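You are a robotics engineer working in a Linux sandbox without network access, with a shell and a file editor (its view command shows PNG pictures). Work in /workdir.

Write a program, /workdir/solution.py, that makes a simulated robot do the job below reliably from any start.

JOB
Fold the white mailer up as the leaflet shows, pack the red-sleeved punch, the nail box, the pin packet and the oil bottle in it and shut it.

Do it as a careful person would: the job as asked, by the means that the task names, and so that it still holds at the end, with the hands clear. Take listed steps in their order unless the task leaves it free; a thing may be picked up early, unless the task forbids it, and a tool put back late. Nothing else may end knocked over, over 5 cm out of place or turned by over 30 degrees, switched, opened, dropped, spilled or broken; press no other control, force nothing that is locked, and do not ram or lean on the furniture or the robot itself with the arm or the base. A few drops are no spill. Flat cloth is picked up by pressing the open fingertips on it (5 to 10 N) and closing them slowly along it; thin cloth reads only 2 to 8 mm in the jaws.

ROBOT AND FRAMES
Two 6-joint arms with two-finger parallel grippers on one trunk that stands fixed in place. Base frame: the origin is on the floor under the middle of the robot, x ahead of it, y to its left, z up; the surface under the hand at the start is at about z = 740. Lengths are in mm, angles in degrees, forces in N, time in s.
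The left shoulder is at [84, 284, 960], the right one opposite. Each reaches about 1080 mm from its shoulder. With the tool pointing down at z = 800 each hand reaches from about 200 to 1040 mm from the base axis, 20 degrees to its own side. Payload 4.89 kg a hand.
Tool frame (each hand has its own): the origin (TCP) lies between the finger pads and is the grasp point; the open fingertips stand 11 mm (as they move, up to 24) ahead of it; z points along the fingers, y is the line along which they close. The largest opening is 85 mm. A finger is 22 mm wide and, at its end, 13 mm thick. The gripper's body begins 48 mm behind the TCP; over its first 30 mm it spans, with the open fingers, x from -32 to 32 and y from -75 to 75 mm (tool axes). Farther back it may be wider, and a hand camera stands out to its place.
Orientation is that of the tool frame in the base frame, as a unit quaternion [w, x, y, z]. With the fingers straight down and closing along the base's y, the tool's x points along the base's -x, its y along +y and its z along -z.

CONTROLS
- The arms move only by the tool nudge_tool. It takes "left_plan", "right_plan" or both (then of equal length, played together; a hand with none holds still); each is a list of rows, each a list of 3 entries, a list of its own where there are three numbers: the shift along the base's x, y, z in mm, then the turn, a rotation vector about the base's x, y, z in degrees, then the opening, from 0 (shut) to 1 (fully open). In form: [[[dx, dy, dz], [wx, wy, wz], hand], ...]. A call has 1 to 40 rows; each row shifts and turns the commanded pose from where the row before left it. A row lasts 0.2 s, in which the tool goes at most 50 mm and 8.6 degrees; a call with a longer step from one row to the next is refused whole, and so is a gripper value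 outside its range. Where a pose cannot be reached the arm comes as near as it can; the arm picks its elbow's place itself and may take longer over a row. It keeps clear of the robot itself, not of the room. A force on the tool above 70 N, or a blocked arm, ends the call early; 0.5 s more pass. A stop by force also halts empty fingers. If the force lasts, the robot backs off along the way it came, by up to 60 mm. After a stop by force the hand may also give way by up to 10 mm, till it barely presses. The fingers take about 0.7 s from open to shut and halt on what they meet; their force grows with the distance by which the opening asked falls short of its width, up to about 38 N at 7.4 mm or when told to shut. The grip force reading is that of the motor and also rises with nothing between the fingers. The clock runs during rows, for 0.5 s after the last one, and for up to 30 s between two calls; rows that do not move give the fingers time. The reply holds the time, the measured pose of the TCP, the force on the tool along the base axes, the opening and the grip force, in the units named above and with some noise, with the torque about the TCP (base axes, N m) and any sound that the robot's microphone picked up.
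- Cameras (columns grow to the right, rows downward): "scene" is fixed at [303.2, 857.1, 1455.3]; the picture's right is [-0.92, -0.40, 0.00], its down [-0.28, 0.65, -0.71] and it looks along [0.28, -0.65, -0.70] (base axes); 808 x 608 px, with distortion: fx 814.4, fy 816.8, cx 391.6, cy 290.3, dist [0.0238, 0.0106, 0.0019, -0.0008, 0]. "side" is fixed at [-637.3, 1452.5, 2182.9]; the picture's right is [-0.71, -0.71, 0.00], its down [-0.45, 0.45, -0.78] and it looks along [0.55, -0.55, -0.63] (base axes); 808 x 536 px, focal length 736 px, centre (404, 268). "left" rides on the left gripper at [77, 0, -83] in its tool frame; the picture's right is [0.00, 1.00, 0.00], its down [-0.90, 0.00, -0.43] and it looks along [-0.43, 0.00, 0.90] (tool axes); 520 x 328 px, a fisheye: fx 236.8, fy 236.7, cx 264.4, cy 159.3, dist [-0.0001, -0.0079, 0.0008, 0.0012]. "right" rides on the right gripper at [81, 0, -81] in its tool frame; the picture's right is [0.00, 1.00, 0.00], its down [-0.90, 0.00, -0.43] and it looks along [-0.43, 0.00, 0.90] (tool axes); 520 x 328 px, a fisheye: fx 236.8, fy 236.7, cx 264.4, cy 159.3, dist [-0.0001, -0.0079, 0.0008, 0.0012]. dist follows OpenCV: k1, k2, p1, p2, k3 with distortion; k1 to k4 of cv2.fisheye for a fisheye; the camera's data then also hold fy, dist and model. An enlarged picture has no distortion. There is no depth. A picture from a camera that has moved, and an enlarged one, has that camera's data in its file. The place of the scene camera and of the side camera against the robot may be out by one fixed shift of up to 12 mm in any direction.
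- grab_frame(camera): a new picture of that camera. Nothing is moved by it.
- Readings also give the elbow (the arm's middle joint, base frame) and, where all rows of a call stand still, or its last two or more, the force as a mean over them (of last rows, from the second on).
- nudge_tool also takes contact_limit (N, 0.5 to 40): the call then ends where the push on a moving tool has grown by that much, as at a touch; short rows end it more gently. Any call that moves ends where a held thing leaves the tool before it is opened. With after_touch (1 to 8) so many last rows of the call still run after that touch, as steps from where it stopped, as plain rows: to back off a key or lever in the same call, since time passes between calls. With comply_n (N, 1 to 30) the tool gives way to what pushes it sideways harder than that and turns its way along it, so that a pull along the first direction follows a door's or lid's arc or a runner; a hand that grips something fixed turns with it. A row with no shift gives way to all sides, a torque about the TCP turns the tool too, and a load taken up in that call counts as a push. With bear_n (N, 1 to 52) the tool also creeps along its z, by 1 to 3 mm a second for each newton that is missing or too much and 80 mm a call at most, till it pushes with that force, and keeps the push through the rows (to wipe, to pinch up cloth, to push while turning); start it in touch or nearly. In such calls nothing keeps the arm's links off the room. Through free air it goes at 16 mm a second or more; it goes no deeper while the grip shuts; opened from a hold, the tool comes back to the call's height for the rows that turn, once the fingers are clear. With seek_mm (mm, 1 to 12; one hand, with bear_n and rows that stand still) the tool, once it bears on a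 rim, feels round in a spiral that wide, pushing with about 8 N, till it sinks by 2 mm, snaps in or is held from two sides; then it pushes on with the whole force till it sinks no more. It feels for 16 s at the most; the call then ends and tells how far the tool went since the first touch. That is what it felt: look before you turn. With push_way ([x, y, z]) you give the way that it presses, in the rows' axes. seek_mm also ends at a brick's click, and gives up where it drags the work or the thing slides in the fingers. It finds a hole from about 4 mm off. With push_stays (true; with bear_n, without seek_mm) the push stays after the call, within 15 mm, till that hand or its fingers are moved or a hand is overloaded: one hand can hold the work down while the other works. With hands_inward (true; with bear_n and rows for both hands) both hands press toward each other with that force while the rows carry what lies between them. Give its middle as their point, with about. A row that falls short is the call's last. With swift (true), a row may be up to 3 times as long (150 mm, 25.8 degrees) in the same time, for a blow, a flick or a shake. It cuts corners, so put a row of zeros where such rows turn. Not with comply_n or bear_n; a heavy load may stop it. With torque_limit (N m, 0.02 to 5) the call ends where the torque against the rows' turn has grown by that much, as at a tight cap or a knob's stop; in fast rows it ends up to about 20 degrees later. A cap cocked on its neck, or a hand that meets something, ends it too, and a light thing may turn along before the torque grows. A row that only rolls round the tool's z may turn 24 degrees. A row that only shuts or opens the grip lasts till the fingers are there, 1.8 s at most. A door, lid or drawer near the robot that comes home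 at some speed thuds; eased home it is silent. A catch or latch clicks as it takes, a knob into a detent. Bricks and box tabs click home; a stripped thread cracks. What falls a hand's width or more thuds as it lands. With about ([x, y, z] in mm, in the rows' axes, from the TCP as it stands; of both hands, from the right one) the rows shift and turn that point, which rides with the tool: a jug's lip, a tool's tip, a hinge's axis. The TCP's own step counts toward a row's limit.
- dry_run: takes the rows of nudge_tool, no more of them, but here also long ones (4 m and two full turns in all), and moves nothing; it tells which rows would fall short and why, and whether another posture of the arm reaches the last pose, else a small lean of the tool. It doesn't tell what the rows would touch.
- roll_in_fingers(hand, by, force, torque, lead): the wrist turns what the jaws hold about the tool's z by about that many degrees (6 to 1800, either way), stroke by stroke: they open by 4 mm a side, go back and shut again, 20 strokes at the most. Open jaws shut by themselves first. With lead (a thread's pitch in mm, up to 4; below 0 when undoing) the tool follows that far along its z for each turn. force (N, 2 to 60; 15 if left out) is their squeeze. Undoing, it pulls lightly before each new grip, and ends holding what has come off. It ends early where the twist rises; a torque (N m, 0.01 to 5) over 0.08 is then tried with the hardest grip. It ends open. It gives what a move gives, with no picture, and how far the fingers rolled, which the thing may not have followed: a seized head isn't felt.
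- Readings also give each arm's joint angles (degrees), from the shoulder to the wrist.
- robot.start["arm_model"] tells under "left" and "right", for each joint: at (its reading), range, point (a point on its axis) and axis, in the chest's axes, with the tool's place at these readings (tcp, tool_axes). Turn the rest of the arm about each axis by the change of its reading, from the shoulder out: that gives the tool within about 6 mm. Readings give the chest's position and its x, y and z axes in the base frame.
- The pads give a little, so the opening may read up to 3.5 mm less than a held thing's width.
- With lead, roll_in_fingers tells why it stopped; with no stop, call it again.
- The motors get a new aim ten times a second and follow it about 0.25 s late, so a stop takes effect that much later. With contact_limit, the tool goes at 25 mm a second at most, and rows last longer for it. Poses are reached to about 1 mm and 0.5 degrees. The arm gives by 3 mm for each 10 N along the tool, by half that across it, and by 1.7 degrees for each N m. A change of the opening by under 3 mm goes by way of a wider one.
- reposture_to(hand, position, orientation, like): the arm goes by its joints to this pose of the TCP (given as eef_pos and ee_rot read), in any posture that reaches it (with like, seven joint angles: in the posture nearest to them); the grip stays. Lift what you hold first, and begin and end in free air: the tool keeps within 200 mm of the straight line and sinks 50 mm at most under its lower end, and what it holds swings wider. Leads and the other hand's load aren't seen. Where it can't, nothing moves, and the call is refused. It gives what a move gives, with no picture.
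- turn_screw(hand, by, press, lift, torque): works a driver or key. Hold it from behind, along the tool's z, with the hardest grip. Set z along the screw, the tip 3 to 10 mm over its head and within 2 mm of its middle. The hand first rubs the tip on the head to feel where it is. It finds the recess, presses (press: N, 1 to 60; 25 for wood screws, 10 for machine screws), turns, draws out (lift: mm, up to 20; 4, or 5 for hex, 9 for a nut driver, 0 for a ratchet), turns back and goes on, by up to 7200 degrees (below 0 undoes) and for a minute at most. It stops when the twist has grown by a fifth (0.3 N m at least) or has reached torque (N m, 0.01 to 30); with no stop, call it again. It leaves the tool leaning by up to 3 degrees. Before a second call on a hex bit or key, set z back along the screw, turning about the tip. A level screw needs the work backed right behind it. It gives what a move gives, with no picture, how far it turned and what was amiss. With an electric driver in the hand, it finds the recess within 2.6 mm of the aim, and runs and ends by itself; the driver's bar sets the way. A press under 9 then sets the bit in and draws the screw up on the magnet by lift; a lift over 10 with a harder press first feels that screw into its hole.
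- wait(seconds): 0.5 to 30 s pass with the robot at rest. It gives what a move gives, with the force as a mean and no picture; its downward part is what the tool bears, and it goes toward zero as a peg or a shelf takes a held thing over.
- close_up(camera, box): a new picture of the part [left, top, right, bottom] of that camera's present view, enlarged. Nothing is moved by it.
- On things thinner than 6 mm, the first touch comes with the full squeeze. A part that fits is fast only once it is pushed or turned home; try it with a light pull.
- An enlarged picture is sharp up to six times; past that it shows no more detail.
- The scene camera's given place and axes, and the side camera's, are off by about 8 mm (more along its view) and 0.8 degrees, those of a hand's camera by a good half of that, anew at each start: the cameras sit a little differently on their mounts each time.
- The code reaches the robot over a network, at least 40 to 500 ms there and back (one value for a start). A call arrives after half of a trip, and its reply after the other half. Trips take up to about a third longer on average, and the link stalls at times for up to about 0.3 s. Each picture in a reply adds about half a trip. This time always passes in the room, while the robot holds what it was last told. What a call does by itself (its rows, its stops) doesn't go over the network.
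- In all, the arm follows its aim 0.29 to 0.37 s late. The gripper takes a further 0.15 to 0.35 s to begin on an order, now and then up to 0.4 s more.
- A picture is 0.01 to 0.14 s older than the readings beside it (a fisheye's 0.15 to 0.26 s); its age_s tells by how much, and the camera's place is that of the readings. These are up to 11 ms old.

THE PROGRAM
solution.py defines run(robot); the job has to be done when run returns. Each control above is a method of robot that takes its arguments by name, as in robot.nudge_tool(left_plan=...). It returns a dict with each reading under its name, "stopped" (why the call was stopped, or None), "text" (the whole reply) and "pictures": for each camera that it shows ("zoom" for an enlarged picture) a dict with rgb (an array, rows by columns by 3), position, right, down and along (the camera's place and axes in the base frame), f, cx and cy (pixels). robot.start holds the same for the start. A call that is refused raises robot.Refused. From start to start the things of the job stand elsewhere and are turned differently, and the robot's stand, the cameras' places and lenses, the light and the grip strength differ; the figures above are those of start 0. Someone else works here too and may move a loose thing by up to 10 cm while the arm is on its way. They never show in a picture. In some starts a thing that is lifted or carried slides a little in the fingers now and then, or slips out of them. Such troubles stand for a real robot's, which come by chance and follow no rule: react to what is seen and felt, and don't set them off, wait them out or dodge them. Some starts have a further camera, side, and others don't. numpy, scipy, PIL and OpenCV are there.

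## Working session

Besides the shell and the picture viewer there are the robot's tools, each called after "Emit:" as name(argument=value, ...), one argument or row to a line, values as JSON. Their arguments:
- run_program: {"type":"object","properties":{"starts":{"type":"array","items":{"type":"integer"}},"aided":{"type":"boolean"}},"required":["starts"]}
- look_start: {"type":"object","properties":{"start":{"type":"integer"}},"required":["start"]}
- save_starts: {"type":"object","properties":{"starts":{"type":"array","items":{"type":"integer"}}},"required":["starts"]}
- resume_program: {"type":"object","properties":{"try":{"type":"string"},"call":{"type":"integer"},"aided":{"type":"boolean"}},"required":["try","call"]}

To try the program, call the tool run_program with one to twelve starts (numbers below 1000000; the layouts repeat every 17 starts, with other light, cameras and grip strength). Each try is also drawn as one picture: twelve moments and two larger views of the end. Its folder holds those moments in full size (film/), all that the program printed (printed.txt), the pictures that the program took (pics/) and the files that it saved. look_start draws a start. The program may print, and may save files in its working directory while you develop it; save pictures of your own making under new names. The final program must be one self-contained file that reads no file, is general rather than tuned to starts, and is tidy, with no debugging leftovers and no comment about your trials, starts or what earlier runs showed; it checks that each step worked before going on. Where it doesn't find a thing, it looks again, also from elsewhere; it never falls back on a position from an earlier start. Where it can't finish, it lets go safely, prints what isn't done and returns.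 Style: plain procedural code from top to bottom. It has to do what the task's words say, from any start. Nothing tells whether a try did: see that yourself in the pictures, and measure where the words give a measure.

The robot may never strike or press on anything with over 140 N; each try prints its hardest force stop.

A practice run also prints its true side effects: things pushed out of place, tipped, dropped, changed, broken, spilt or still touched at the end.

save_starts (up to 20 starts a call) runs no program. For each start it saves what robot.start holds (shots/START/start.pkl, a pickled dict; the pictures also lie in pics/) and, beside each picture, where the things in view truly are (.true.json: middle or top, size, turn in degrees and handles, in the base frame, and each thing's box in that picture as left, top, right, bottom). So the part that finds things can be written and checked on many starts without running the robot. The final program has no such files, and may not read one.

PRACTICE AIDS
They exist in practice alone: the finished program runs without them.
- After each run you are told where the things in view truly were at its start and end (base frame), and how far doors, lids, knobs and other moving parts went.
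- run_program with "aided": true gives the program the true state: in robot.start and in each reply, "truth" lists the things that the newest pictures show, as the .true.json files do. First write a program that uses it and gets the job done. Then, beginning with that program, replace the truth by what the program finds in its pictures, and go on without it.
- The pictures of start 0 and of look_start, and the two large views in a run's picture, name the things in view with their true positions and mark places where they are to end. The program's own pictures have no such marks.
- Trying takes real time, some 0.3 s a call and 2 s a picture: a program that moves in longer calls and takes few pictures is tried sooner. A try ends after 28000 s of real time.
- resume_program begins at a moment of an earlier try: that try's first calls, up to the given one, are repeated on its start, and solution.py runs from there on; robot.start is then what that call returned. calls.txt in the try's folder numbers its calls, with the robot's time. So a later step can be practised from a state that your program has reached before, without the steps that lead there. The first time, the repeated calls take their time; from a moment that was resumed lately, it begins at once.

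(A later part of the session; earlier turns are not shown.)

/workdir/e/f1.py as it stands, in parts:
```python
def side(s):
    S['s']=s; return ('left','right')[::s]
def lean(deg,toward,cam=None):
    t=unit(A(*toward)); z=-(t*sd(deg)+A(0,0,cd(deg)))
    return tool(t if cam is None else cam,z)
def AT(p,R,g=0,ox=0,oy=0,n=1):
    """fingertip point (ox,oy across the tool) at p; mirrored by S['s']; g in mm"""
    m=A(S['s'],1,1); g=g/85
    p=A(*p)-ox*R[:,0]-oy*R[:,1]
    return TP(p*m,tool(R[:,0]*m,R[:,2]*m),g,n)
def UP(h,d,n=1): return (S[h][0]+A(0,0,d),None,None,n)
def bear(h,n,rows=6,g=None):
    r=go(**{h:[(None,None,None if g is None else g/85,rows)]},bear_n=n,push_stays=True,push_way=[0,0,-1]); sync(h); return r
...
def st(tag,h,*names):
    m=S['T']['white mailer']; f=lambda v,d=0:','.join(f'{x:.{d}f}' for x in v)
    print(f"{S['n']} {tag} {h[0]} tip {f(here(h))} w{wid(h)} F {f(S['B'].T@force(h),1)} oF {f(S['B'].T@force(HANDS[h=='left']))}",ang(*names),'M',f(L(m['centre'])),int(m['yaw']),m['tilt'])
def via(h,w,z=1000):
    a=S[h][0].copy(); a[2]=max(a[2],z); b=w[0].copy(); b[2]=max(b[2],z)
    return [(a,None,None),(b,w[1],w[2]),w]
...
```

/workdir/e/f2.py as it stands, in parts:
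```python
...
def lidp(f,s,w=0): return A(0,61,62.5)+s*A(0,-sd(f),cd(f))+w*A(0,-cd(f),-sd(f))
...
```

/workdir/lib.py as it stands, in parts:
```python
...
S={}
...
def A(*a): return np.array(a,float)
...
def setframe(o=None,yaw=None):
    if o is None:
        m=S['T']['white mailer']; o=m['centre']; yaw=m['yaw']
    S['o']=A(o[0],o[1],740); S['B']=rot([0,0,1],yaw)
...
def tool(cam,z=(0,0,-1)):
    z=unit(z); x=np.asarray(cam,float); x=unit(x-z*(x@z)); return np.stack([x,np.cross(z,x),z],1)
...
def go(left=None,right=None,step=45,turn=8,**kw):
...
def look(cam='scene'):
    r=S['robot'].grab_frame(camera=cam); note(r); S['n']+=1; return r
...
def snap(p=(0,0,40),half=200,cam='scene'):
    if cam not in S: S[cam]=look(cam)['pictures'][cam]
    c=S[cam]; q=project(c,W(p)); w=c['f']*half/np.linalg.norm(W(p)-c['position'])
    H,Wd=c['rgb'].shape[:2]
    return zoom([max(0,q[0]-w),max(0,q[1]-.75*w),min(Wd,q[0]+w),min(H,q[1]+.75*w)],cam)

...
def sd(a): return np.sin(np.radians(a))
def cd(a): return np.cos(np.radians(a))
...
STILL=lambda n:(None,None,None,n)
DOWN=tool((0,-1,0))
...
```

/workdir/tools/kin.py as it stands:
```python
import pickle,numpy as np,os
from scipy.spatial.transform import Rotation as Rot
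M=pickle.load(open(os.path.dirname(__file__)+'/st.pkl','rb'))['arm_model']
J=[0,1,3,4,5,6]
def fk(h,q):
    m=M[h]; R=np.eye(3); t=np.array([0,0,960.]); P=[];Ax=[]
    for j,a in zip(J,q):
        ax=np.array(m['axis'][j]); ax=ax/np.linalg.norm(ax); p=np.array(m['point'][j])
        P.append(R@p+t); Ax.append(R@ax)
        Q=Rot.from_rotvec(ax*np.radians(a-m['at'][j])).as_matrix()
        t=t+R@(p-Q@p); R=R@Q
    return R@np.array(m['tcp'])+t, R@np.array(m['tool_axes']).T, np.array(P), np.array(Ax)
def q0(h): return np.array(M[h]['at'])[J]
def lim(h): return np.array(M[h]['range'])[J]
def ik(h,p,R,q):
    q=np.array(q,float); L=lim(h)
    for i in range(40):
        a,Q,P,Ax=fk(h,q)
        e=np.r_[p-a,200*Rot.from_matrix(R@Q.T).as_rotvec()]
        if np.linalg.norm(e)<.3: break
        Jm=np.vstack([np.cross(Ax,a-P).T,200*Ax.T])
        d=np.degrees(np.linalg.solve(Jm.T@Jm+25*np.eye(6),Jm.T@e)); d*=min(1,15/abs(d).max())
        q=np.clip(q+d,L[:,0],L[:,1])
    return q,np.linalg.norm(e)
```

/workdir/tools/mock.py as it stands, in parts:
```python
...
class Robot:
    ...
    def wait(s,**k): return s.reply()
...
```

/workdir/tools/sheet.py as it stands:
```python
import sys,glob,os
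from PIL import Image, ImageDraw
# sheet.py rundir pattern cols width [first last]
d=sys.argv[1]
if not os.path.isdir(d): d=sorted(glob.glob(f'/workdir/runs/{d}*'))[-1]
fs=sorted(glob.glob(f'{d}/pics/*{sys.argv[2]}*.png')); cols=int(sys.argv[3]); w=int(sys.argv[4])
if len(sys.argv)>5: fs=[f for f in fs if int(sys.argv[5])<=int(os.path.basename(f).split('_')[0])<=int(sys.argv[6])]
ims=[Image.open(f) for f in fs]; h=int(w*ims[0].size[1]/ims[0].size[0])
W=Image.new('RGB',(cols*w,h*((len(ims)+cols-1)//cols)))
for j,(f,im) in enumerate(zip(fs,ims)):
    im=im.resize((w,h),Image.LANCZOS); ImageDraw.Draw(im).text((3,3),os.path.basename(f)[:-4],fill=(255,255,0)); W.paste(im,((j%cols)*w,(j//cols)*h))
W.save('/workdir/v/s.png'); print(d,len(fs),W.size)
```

View /workdir/v/s.png

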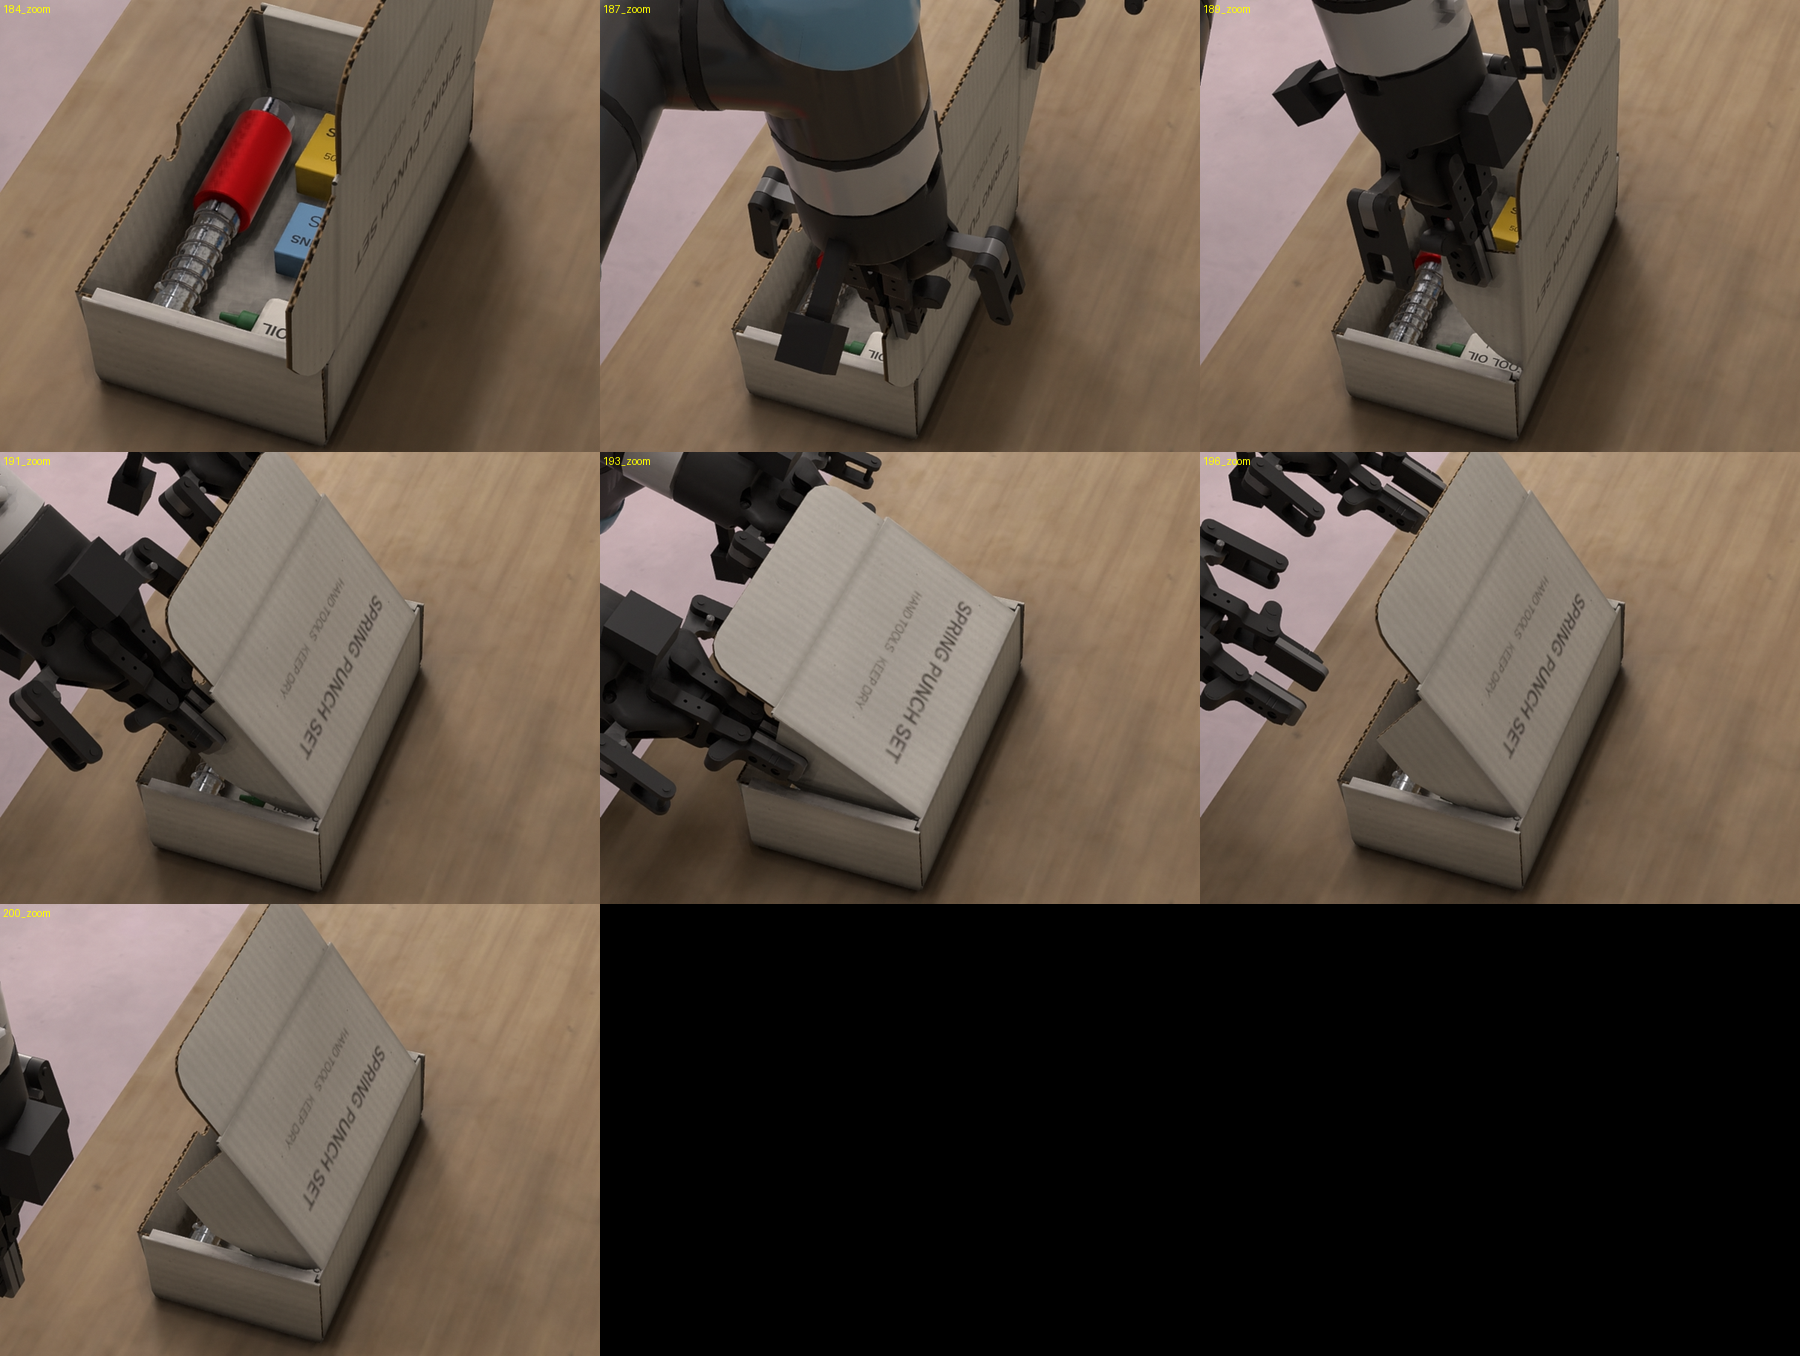

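```bash
cd /workdir
tail -3 runs/043*/calls.txt
cat > e/f3.py <<'E'
def tuckp(f,t,r,n=0,u=0): return lidp(f,115)+r*A(0,-sd(f+t),cd(f+t))+n*A(0,-cd(f+t),-sd(f+t))+A(u,0,0)
def HZ(th): return tool((0,-sd(th),cd(th)),(-1,0,0))
def crease_tuck(f=30):
    H,P=side(S['s']); N=('lid','tuck flap','back wall','front wall')
    T=lambda f,t,g,u=72,n=1,r=36: AT(tuckp(f,t,r,0,u),HZ(f+t),g,n=n)
    go(**{P:[AT((230,-30,200),lean(45,(1,0,0),(0,-1,0)),40),T(f,0,40,130),T(f,0,40,n=3),T(f,0,0,n=4),STILL(2)]}); st('pinch',P,*N); snap((0,0,100),180)
    go(**{P:[T(f+t/8,t,0) for t in range(5,71,5)]+[STILL(1)]}); st('70',P,*N)
    for t in (85,95,102): go(**{P:[T(f+t/8,t,0,n=4),STILL(1)]}); st(str(t),P,*N)
    snap((0,0,100),180)
    go(**{P:[T(f+4,55,0,n=8),T(f+4,55,24,n=3),T(f+4,55,24,130,2)]}); st('rel',P,*N); snap((0,0,100),180)
def finish():
    H,P=side(S['s']); N=('lid','tuck flap','back wall','front wall')
    RB=lean(20,(-1,0,0),(0,-1,0))
    B=lambda f,s=48,w=0,n=1: AT(lidp(f,s,-1.5-w)+A(-35,0,0),RB,0,-11,0,n)
    def T(f,t,u=55,n=1,out=0):
        r=np.interp(t,(80,105),(54,40)); th=np.interp(t,(50,80,105),(f+8,f+8,f+30))
        R=HZ(th); e=np.interp(t,(75,95),(0,11))
        return AT(tuckp(f,t,r,-1.5,u)+(11+out)*R[:,0]+e*A(0,cd(th),sd(th)),R,0,n=n)
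    go(**{H:via(H,B(30,48,30),980)+[B(30,n=2)]+[B(f) for f in range(33,52,3)],P:[T(51,50,130,out=20)]}); st('lid',H,*N)
    go(**{P:[T(51,50,out=20,n=3),T(51,50,n=3)]+[T(51,t) for t in range(55,81,5)]+[STILL(1)]}); st('80',P,*N); snap((0,0,100),180)
    go(**{P:[T(51,t) for t in range(85,116,5)]+[STILL(1)]}); st('115',P,*N); snap((0,0,100),180)
    go(**{P:[T(f,113) for f in range(53,68,2)]+[STILL(1)],H:[B(f) for f in range(53,68,2)]}); st('67',P,*N); snap((0,0,100),180)
    go(**{P:[T(67,100,n=3),T(67,100,out=25,n=3),T(67,100,150,out=35)],H:[B(70,n=3),B(72,n=3)]}); st('out',P,*N); snap((0,0,100),180)
    go(**{H:[B(f,48+(f-72)*3) for f in range(74,89,2)]+[STILL(1)]}); st('88',H,*N); bear(H,8,6); st('press',H,*N); snap((0,0,100),180)
    go(**{H:[UP(H,10,3),UP(H,100,2)]}); st('off',H,*N); snap((0,0,100),180)
E
cat > e/r1.py <<'E'
def main():
    setframe(); look(); side(1)
    crease_tuck(); setframe(); finish(); S['robot'].wait(seconds=10); look(); st('end','left','lid','tuck flap','back wall','front wall')
E
./mk e/f1.py e/f2.py e/f3.py e/r1.py; python3 tools/mock.py 'park("left");park("right");crease_tuck();finish()' 620,44,1 620,44,-1 620,120,1 700,44,1 620,-60,-1
```

```text
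151 467.1 s nudge_tool
152 469.4 s nudge_tool
153 469.6 s close_up
== 620,44,1 16 calls
   3 wrist crease_tuck:361 right row 13 q=[-9, 27, 111, 95, 12, 4]
   4 wrist crease_tuck:362 right row 0 q=[-1, 37, 97, 45, 1, -34]
   5 wrist crease_tuck:363 right row 0 q=[-1, 39, 104, 58, 1, -108]
   6 wrist crease_tuck:363 right row 0 q=[-1, 40, 104, 59, 1, -123]
   7 wrist crease_tuck:363 right row 0 q=[-1, 41, 103, 60, 1, -134]
   8 wrist crease_tuck:365 right row 0 q=[-1, 42, 102, 56, 1, -136]
   9 wrist finish:374 right row 0 q=[-8, 36, 106, 52, 8, -82]
   10 wrist finish:375 right row 0 q=[-5, 33, 115, 58, 5, -59]
   11 wrist finish:376 right row 0 q=[1, 41, 107, 60, -1, -61]
   12 wrist finish:377 right row 0 q=[1, 43, 104, 60, -1, -80]
   12 low lnk -5 finish:377 right row 7 q=[1, 46, 105, 63, -1, -94]
   13 wrist finish:378 right row 0 q=[1, 46, 105, 62, -1, -94]
   13 low lnk -7 finish:378 right row 8 q=[-11, 42, 115, 67, 11, -93]
== 620,44,-1 16 calls
   3 wrist crease_tuck:361 left row 16 q=[-14, 36, 99, 44, 14, -30]
   4 wrist crease_tuck:362 left row 0 q=[-10, 35, 99, 45, 10, -36]
   5 wrist crease_tuck:363 left row 0 q=[-11, 39, 105, 53, 11, -113]
   6 wrist crease_tuck:363 left row 0 q=[-11, 40, 104, 54, 11, -128]
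   7 wrist crease_tuck:363 left row 0 q=[-11, 41, 104, 55, 11, -139]
   8 wrist crease_tuck:365 left row 0 q=[-11, 41, 104, 54, 11, -138]
   10 wrist finish:375 left row 1 q=[-13, 33, 116, 59, 13, -59]
   11 wrist finish:376 left row 0 q=[-9, 40, 110, 60, 9, -63]
   12 wrist finish:377 left row 0 q=[-9, 42, 106, 58, 9, -83]
   12 low lnk -5 finish:377 left row 7 q=[-9, 45, 107, 62, 9, -97]
   13 wrist finish:378 left row 0 q=[-9, 45, 107, 62, 9, -96]
   13 low lnk -7 finish:378 left row 8 q=[-22, 42, 115, 67, 22, -93]
== 620,120,1 16 calls
   3 wrist crease_tuck:361 right row 12 q=[-1, 30, 115, 141, 14, 37]
   4 wrist crease_tuck:362 right row 0 q=[7, 60, 90, 241, 7, 145]
   4 low w1 -4 crease_tuck:362 right row 13 q=[7, 65, 92, 247, 7, 71]
   5 wrist crease_tuck:363 right row 0 q=[7, 65, 92, 247, 7, 67]
   5 low w1 -16 crease_tuck:363 right row 3 q=[7, 66, 91, 248, 7, 55]
   6 wrist crease_tuck:363 right row 0 q=[7, 67, 91, 248, 7, 52]
   6 low w1 -23 crease_tuck:363 right row 3 q=[7, 67, 90, 248, 7, 43]
   7 wrist crease_tuck:363 right row 0 q=[7, 67, 90, 248, 7, 41]
   7 low w1 -27 crease_tuck:363 right row 3 q=[7, 68, 90, 248, 7, 35]
   8 wrist crease_tuck:365 right row 0 q=[7, 67, 90, 247, 7, 42]
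   8 low w1 -22 crease_tuck:365 right row 0 q=[7, 67, 90, 247, 7, 42]
   9 wrist finish:374 right row 0 q=[1, 61, 100, 248, 1, 96]
   9 low w1 -3 finish:374 right row 3 q=[1, 61, 108, 256, 1, 118]
   10 wrist finish:375 right row 0 q=[4, 61, 105, 257, 4, 121]
   10 low w1 -36 finish:375 right row 11 q=[10, 68, 95, 252, 10, 121]
   11 wrist finish:376 right row 0 q=[10, 68, 94, 252, 10, 117]
   11 low w1 -36 finish:376 right row 0 q=[10, 68, 94, 252, 10, 117]
   12 wrist finish:377 right row 0 q=[9, 69, 90, 249, 9, 97]
   12 low w1 -68 finish:377 right row 7 q=[9, 72, 89, 251, 9, 83]
   13 wrist finish:378 right row 0 q=[9, 72, 89, 252, 9, 84]
   13 low w1 -70 finish:378 right row 8 q=[-1, 70, 102, 262, -1, 87]
== 700,44,1 16 calls
   3 wrist crease_tuck:361 right row 13 q=[-7, 35, 98, 94, 12, 8]
   4 wrist crease_tuck:362 right row 0 q=[-1, 45, 81, 38, 1, -34]
   5 wrist crease_tuck:363 right row 0 q=[-1, 46, 89, 51, 1, -107]
   6 wrist crease_tuck:363 right row 0 q=[-1, 47, 89, 52, 1, -123]
   7 wrist crease_tuck:363 right row 0 q=[-1, 48, 88, 52, 1, -133]
   8 wrist crease_tuck:365 right row 0 q=[-1, 49, 87, 48, 1, -135]
   9 wrist finish:374 right row 0 q=[-7, 43, 91, 44, 7, -82]
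   10 wrist finish:375 right row 0 q=[-4, 40, 100, 51, 4, -59]
   11 wrist finish:376 right row 0 q=[1, 47, 92, 52, -1, -61]
   12 wrist finish:377 right row 0 q=[1, 49, 89, 52, -1, -79]
   12 low lnk -5 finish:377 right row 7 q=[1, 52, 90, 56, -1, -93]
   13 wrist finish:378 right row 0 q=[1, 52, 90, 54, -1, -93]
   13 low lnk -7 finish:378 right row 8 q=[-9, 48, 100, 58, 9, -93]
== 620,-60,-1 16 calls
   3 wrist crease_tuck:361 left row 13 q=[-7, 28, 112, 103, 11, 10]
   4 wrist crease_tuck:362 left row 0 q=[1, 37, 96, 45, -1, -34]
   5 wrist crease_tuck:363 left row 0 q=[1, 39, 103, 58, -1, -107]
   6 wrist crease_tuck:363 left row 0 q=[1, 41, 103, 59, -1, -123]
   7 wrist crease_tuck:363 left row 0 q=[1, 42, 102, 60, -1, -133]
   8 wrist crease_tuck:365 left row 0 q=[1, 42, 101, 56, -1, -135]
   9 wrist finish:374 left row 0 q=[-6, 36, 106, 52, 6, -82]
   10 wrist finish:375 left row 0 q=[-3, 34, 114, 58, 3, -59]
   11 wrist finish:376 left row 0 q=[3, 41, 106, 58, -3, -63]
   12 wrist finish:377 left row 0 q=[3, 44, 102, 56, -3, -83]
   12 low lnk -5 finish:377 left row 7 q=[3, 46, 103, 60, -3, -97]
   13 wrist finish:378 left row 0 q=[3, 46, 103, 59, -3, -96]
   13 low lnk -7 finish:378 left row 8 q=[-9, 42, 114, 67, 9, -93]
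```

```bash
cd /workdir && cat > e/f3.py <<'E'
def td(th): return A(0,-sd(th),cd(th))
def tuckp(f,t,r,n=0,u=0): return lidp(f,115)+r*td(f+t)+n*td(f+t+90)+A(u,0,0)
def crease_tuck(f=29):
    H,P=side(S['s']); N=('lid','tuck flap','back wall','front wall')
    def T(f,t,g,out=0,n=1):
        R=tool(td(f+t),-(A(cd(30),0,0)+sd(30)*td(f+t)))
        return AT(tuckp(f,t,30,0,74)-out*R[:,2],R,g,n=n)
    go(**{P:[AT((230,-50,230),lean(30,(1,0,0),(0,-1,0)),40),T(f,0,40,60),T(f,0,40,n=3),T(f,0,0,n=4),STILL(2)]}); st('pinch',P,*N); snap((0,0,100),180)
    go(**{P:[T(f,t,0) for t in range(5,71,5)]+[STILL(1)]}); st('70',P,*N)
    for t in (80,90): go(**{P:[T(f,t,0,n=4),STILL(1)]}); st(str(t),P,*N)
    snap((0,0,100),180)
    go(**{P:[T(f,50,0,n=8),T(f,50,24,n=3),T(f,50,24,60,2),AT((230,-100,200),lean(30,(1,0,0),(0,-1,0)),0)]}); st('rel',P,*N); snap((0,0,100),180)
def finish():
    H,P=side(S['s']); N=('lid','tuck flap','back wall','front wall')
    RB=lean(28,(-1,0,0),(0,-1,0))
    B=lambda f,s=48,w=0,n=1: AT(lidp(f,s,-1.5-w)+A(-55,0,0),RB,0,11,8,n)
    def T(f,t,n=1,out=0):
        psi=max(f+98,f+t+12); R=tool(-td(psi+90),td(psi)*cd(15)-A(sd(15),0,0))
        return AT(tuckp(f,t,np.interp(t,(85,105),(54,40)),-1.5,55)+np.interp(t,(75,90),(10,0))*td(psi)+out*R[:,0],R,0,-11,n=n)
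    go(**{H:via(H,B(30,48,30),1000),P:via(P,T(51,45,out=40),1000)})
    go(**{H:[B(30,n=2)]+[B(f) for f in range(33,52,3)]}); st('lid',H,*N); snap((0,0,100),180)
    go(**{P:[T(51,45,n=3)]+[T(51,t) for t in range(50,81,5)]+[STILL(1)]}); st('80',P,*N); snap((0,0,100),180)
    go(**{P:[T(51,t) for t in range(85,116,5)]+[STILL(1)]}); st('115',P,*N); snap((0,0,100),180)
    go(**{P:[T(f,113) for f in range(53,68,2)]+[STILL(1)],H:[B(f) for f in range(53,68,2)]}); st('67',P,*N); snap((0,0,100),180)
    go(**{P:[T(67,100,n=3),T(67,100,out=30,n=3),AT((200,-100,150),DOWN)],H:[B(70,n=3),B(72,n=3)]}); st('out',P,*N); snap((0,0,100),180)
    go(**{H:[B(f,48+(f-72)*3) for f in range(74,89,2)]+[STILL(1)]}); st('88',H,*N); bear(H,8,6); st('press',H,*N); snap((0,0,100),180)
    go(**{H:[UP(H,10,3),UP(H,100,2)]}); st('off',H,*N); snap((0,0,100),180)
E
./mk e/f1.py e/f2.py e/f3.py e/r1.py; python3 tools/mock.py 'park("left");park("right");crease_tuck();finish()' 620,44,1 620,44,-1 620,120,1 700,44,1 620,-60,-1 570,0,1
```

```text
== 620,44,1 16 calls
   4 low w1 -6 crease_tuck:364 right row 13 q=[4, 61, 111, 270, 34, 89]
   5 low w1 -31 crease_tuck:365 right row 4 q=[4, 65, 106, 273, 33, 88]
   5 SHORT 21 crease_tuck:365 right row 3 q=[4, 65, 106, 273, 33, 88]
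   6 SHORT 54 crease_tuck:365 right row 3 q=[3, 68, 100, 273, 33, 87]
   6 low w1 -53 crease_tuck:365 right row 3 q=[3, 68, 100, 273, 33, 87]
   7 SHORT 36 crease_tuck:367 right row 0 q=[3, 67, 102, 273, 32, 88]
   7 low w1 -41 crease_tuck:367 right row 0 q=[3, 67, 102, 273, 32, 88]
== 620,44,-1 16 calls
   4 low w1 -5 crease_tuck:364 left row 13 q=[-9, 60, 114, 273, 21, 94]
   4 SHORT 16 crease_tuck:364 left row 14 q=[-9, 60, 114, 273, 21, 94]
   5 SHORT 63 crease_tuck:365 left row 3 q=[-9, 64, 108, 273, 22, 98]
   5 low w1 -29 crease_tuck:365 left row 4 q=[-9, 64, 108, 273, 22, 98]
   6 SHORT 107 crease_tuck:365 left row 3 q=[-9, 68, 102, 273, 23, 101]
   6 low w1 -51 crease_tuck:365 left row 3 q=[-9, 68, 102, 273, 23, 101]
   7 SHORT 85 crease_tuck:367 left row 0 q=[-9, 66, 104, 273, 21, 100]
   7 low w1 -39 crease_tuck:367 left row 0 q=[-9, 66, 104, 273, 21, 100]
   7 wrist crease_tuck:367 left row 12 q=[-18, 49, 133, 246, 13, 75]
== 620,120,1 16 calls
   4 low w1 -7 crease_tuck:364 right row 13 q=[14, 62, 106, 264, 43, 87]
   5 low w1 -32 crease_tuck:365 right row 3 q=[13, 66, 101, 270, 43, 84]
   6 low w1 -54 crease_tuck:365 right row 4 q=[13, 69, 95, 273, 42, 81]
   6 SHORT 15 crease_tuck:365 right row 3 q=[13, 69, 95, 273, 42, 81]
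   7 low w1 -43 crease_tuck:367 right row 0 q=[13, 68, 98, 273, 41, 82]
== 700,44,1 16 calls
   4 low w1 -6 crease_tuck:364 right row 13 q=[3, 63, 98, 260, 33, 89]
   5 low w1 -30 crease_tuck:365 right row 3 q=[3, 68, 92, 267, 33, 88]
   6 low w1 -50 crease_tuck:365 right row 3 q=[3, 71, 86, 273, 33, 87]
   6 SHORT 4 crease_tuck:365 right row 4 q=[3, 71, 86, 273, 33, 87]
   7 low w1 -40 crease_tuck:367 right row 0 q=[3, 70, 88, 270, 32, 88]
== 620,-60,-1 16 calls
   4 low w1 -7 crease_tuck:364 left row 13 q=[6, 61, 110, 269, 36, 88]
   5 low w1 -31 crease_tuck:365 left row 4 q=[6, 65, 105, 273, 35, 87]
   5 SHORT 15 crease_tuck:365 left row 3 q=[6, 65, 105, 273, 35, 87]
   6 SHORT 46 crease_tuck:365 left row 3 q=[6, 69, 99, 273, 35, 85]
   6 low w1 -54 crease_tuck:365 left row 4 q=[6, 69, 99, 273, 35, 85]
   7 SHORT 29 crease_tuck:367 left row 0 q=[5, 67, 102, 273, 34, 86]
   7 low w1 -42 crease_tuck:367 left row 0 q=[5, 67, 102, 273, 34, 86]
== 570,0,1 16 calls
   4 SHORT 33 crease_tuck:364 right row 13 q=[-3, 60, 120, 273, 27, 91]
   4 low w1 -7 crease_tuck:364 right row 13 q=[-3, 60, 120, 273, 27, 91]
   5 SHORT 76 crease_tuck:365 right row 4 q=[-3, 64, 115, 273, 27, 92]
   5 low w1 -34 crease_tuck:365 right row 3 q=[-3, 64, 115, 273, 27, 92]
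   6 SHORT 115 crease_tuck:365 right row 3 q=[-3, 68, 110, 273, 28, 93]
   6 low w1 -59 crease_tuck:365 right row 3 q=[-3, 68, 110, 273, 28, 93]
   7 SHORT 94 crease_tuck:367 right row 0 q=[-3, 66, 112, 273, 26, 93]
   7 low w1 -45 crease_tuck:367 right row 0 q=[-3, 66, 112, 273, 26, 93]
```

```bash
cd /workdir && python3 - <<'E'
s=open('e/f3.py').read()
s=s.replace("R=tool(td(f+t),-(A(cd(30),0,0)+sd(30)*td(f+t)))","R=tool(CS*td(f+t),A(-cd(GA),0,0)+sd(GA)*td(f+t))").replace("tuckp(f,t,30,0,74)","tuckp(f,t,46,0,74)")
s=s.replace("AT((230,-50,230),lean(30,(1,0,0),(0,-1,0)),40),T(f,0,40,60)","AT((230,20,230),lean(50,(1,.7,0),(0,-1,0)),40),T(f,0,40,60)")
s=s.replace("AT((230,-100,200),lean(30,(1,0,0),(0,-1,0)),0)]","AT((200,-50,220),lean(50,(1,.7,0),(0,-1,0)),0)]")
s="GA=22;CS=1\n"+s
open('e/f3.py','w').write(s)
E
./mk e/f1.py e/f2.py e/f3.py e/r1.py; python3 tools/mock.py 'park("left");park("right");crease_tuck();finish();print(S["robot"].q)' 620,44,1 620,44,-1 620,120,1 700,44,1 620,-60,-1 570,0,1; grep -n "range\|lo\b\|hi\b" tools/kin.py | head
```

```text
== 620,44,1 16 calls
== 620,44,-1 16 calls
== 620,120,1 16 calls
   3 wrist crease_tuck:364 right row 14 q=[0, 54, 71, 8, 15, -66]
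   4 wrist crease_tuck:365 right row 7 q=[8, 58, 64, 2, 15, -101]
   5 wrist crease_tuck:366 right row 0 q=[8, 46, 83, 56, 14, -84]
   6 wrist crease_tuck:366 right row 0 q=[8, 44, 88, 74, 15, -79]
   7 wrist crease_tuck:368 right row 0 q=[8, 43, 90, 79, 15, -77]
== 700,44,1 16 calls
== 620,-60,-1 16 calls
== 570,0,1 16 calls
14:def lim(h): return np.array(M[h]['range'])[J]
17:    for i in range(40):
```

Emit:
resume_program(
  try="043_start13",
  call=152,
  aided=true,
)

```text
start 13: the program ran to its end; ended at 524 s after 28 calls; force stops 0; side effects: none; picture: runs/044_start13/film.png
truly, at the start (base frame, mm): white mailer middle [678.0, -26.0, 741.0], turned -70.0 degrees; red-sleeved punch middle [560.0, -279.0, 762.0], turned -135.0 degrees; white mailer inside top [682.0, -25.0, 743.0], turned -70.0 degrees; nail box middle [677.0, 343.0, 751.0], turned 31.0 degrees; pin packet middle [753.0, 247.0, 749.0], turned 126.0 degrees; oil bottle middle [860.0, 235.0, 749.0], turned 138.0 degrees; white mailer front wall middle [594.0, -57.0, 741.0], turned to 0.0 degrees (shut 90.0, open 0.0); white mailer right front ear middle [640.0, -179.0, 741.0], turned to -0.0 degrees (shut 90.0, open 0.0); punch rest middle [560.0, -279.0, 745.0], turned -135.0 degrees; white mailer right outer wall middle [726.0, -156.0, 741.0], turned to -0.0 degrees (shut 90.0, open 0.0); white mailer left front ear middle [550.0, 67.0, 741.0], turned to -0.0 degrees (shut 90.0, open 0.0); white mailer right wall top middle [738.0, -188.0, 741.0], turned to 0.0 degrees (shut 90.0, open 0.0); white mailer right inner wall middle [749.0, -220.0, 741.0], turned to 0.0 degrees (shut 90.0, open 0.0); leaflet middle [934.0, 509.0, 873.0], turned -91.0 degrees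; white mailer left outer wall middle [630.0, 105.0, 741.0], turned to -0.0 degrees (shut 90.0, open 0.0); white mailer back wall middle [762.0, 5.0, 741.0], turned to -0.0 degrees (shut 90.0, open 0.0)
truly, at the end (base frame, mm): white mailer middle [647.0, 59.0, 741.0], turned -57.0 degrees; red-sleeved punch middle [613.0, 36.0, 759.0], turned -60.0 degrees; white mailer inside top [651.0, 61.0, 743.0], turned -57.0 degrees; nail box middle [640.0, 100.0, 754.0], turned 31.0 degrees; pin packet middle [678.0, 319.0, 749.0], turned 180.0 degrees; oil bottle middle [860.0, 235.0, 749.0], turned 138.0 degrees; white mailer lid middle [655.0, 64.0, 834.0], turned to 55.8 degrees (shut 90.0, open 0.0); white mailer tuck flap middle [592.0, 23.0, 863.0], turned to 37.0 degrees (shut 90.0, open 0.0); white mailer left lid wing middle [592.0, 165.0, 838.0], turned to -10.1 degrees (shut 90.0, open 0.0); white mailer left wall top middle [591.0, 147.0, 802.0], turned to 92.7 degrees (shut 90.0, open 0.0); white mailer left inner wall middle [593.0, 144.0, 772.0], turned to 86.6 degrees (shut 90.0, open 0.0); white mailer left outer wall middle [589.0, 150.0, 772.0], turned to 89.5 degrees (shut 90.0, open 0.0); white mailer left front ear middle [561.0, 128.0, 773.0], turned to 89.5 degrees (shut 90.0, open 0.0); white mailer back wall middle [696.0, 90.0, 772.0], turned to 91.3 degrees (shut 90.0, open 0.0); white mailer front wall middle [595.0, 25.0, 772.0], turned to 84.7 degrees (shut 90.0, open 0.0); white mailer right lid wing middle [697.0, -26.0, 815.0], turned to 88.1 degrees (shut 90.0, open 0.0)
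truly, parts that move: white mailer front wall turns from 90 (shut) to 0 (open) degrees: 0 at the start, 0 to 0 on the way, 0 at the end; white mailer right front ear turns from 90 (shut) to 0 (open) degrees: -0 at the start, -0 to -0 on the way, -0 at the end; white mailer right outer wall turns from 90 (shut) to 0 (open) degrees: -0 at the start, -0 to -0 on the way, -0 at the end; white mailer left front ear turns from 90 (shut) to 0 (open) degrees: -0 at the start, -0 to -0 on the way, -0 at the end; white mailer right wall top turns from 90 (shut) to 0 (open) degrees: 0 at the start, 0 to 0 on the way, 0 at the end; white mailer right inner wall turns from 90 (shut) to 0 (open) degrees: 0 at the start, 0 to 0 on the way, 0 at the end; white mailer left outer wall turns from 90 (shut) to 0 (open) degrees: -0 at the start, -0 to -0 on the way, -0 at the end; white mailer back wall turns from 90 (shut) to 0 (open) degrees: -0 at the start, -0 to -0 on the way, -0 at the end
```

```bash
cd /workdir && ./lg "" 230;  python3 tools/sheet.py 044 '*zoom' 4 480
```

```text
044_start13 09:32
2 pinch r tip 75,-15,203 w2.8 F -1.1,-1.2,-0.1 oF -0,-1,-0 l=25.0 tf=2.4 bw=91.3 fw=84.2 M 1,-0,1 -90 0
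5 70 r tip 73,-37,155 w3.5 F -1.0,-1.4,1.9 oF -0,1,0 l=30.0 tf=66.2 bw=91.2 fw=84.2 M -1,7,2 -90 0
6 80 r tip 72,-37,146 w3.5 F 0.8,-0.4,0.0 oF 0,1,0 l=32.9 tf=71.4 bw=91.1 fw=84.6 M -2,17,4 -89 3
7 90 r tip 73,-31,138 w3.5 F 0.3,-0.1,0.9 oF -0,-0,0 l=35.5 tf=75.4 bw=91.1 fw=84.6 M -1,32,8 -90 6
9 rel r tip 198,-49,216 w0.0 F 0.8,-0.1,0.2 oF -0,1,0 l=31.0 tf=39.9 bw=91.1? fw=84.6 M 0,31,1 -90 0
12 lid l tip -48,36,99 w0.1 F 1.3,1.8,3.0 oF -0,1,-0 l=42.1 tf=39.8 bw=91.1 fw=84.6? M -1,-2,1 -90 0
14 80 r tip 54,-81,98 w0.0 F 1.3,-2.3,1.6 oF -0,0,1 l=49.4 tf=62.0 bw=91.2 fw=84.6 M -3,16,1 -79 0
16 115 r tip 55,-48,95 w0.0 F 2.3,-4.2,-0.8 oF -1,4,7 l=51.6 tf=57.0 bw=91.2 fw=84.7 M -9,32,1 -68 0
18 67 r tip 55,-55,64 w0.0 F -0.5,-1.4,0.1 oF 2,2,6 l=65.3 tf=44.7 bw=91.2 fw=84.7 M -10,33,1 -67 0
20 out r tip 201,-98,148 w0.0 F 0.1,-0.4,-0.2 oF 1,1,6 l=71.2 tf=39.5 bw=91.3 fw=84.7 M -11,33,1 -67 0
22 88 l tip -47,-22,75 w0.1 F 0.5,2.9,4.0 oF 1,0,0 l=81.7 tf=39.4 bw=91.3 fw=84.7 M -14,-5,1 -57 0
23 press l tip -48,-23,71 w0.1 F 0.2,1.9,5.2 oF -0,-0,0 l=84.9 tf=38.2 bw=91.3 fw=84.7 M -14,-5,1 -57 0
25 off l tip -45,-25,169 w0.1 F 0.5,0.6,0.6 oF -0,0,0 l=55.8 tf=37.0 bw=91.3 fw=84.7 M -14,-5,1 -57 0
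27 end l tip -45,-25,169 w0.1 F 0.5,0.6,0.6 oF -0,0,0 l=55.8? tf=37.0? bw=91.3? fw=84.7? M -14,-5,1 -57 0
/workdir/runs/044_start13 10 (1920, 1083)
```

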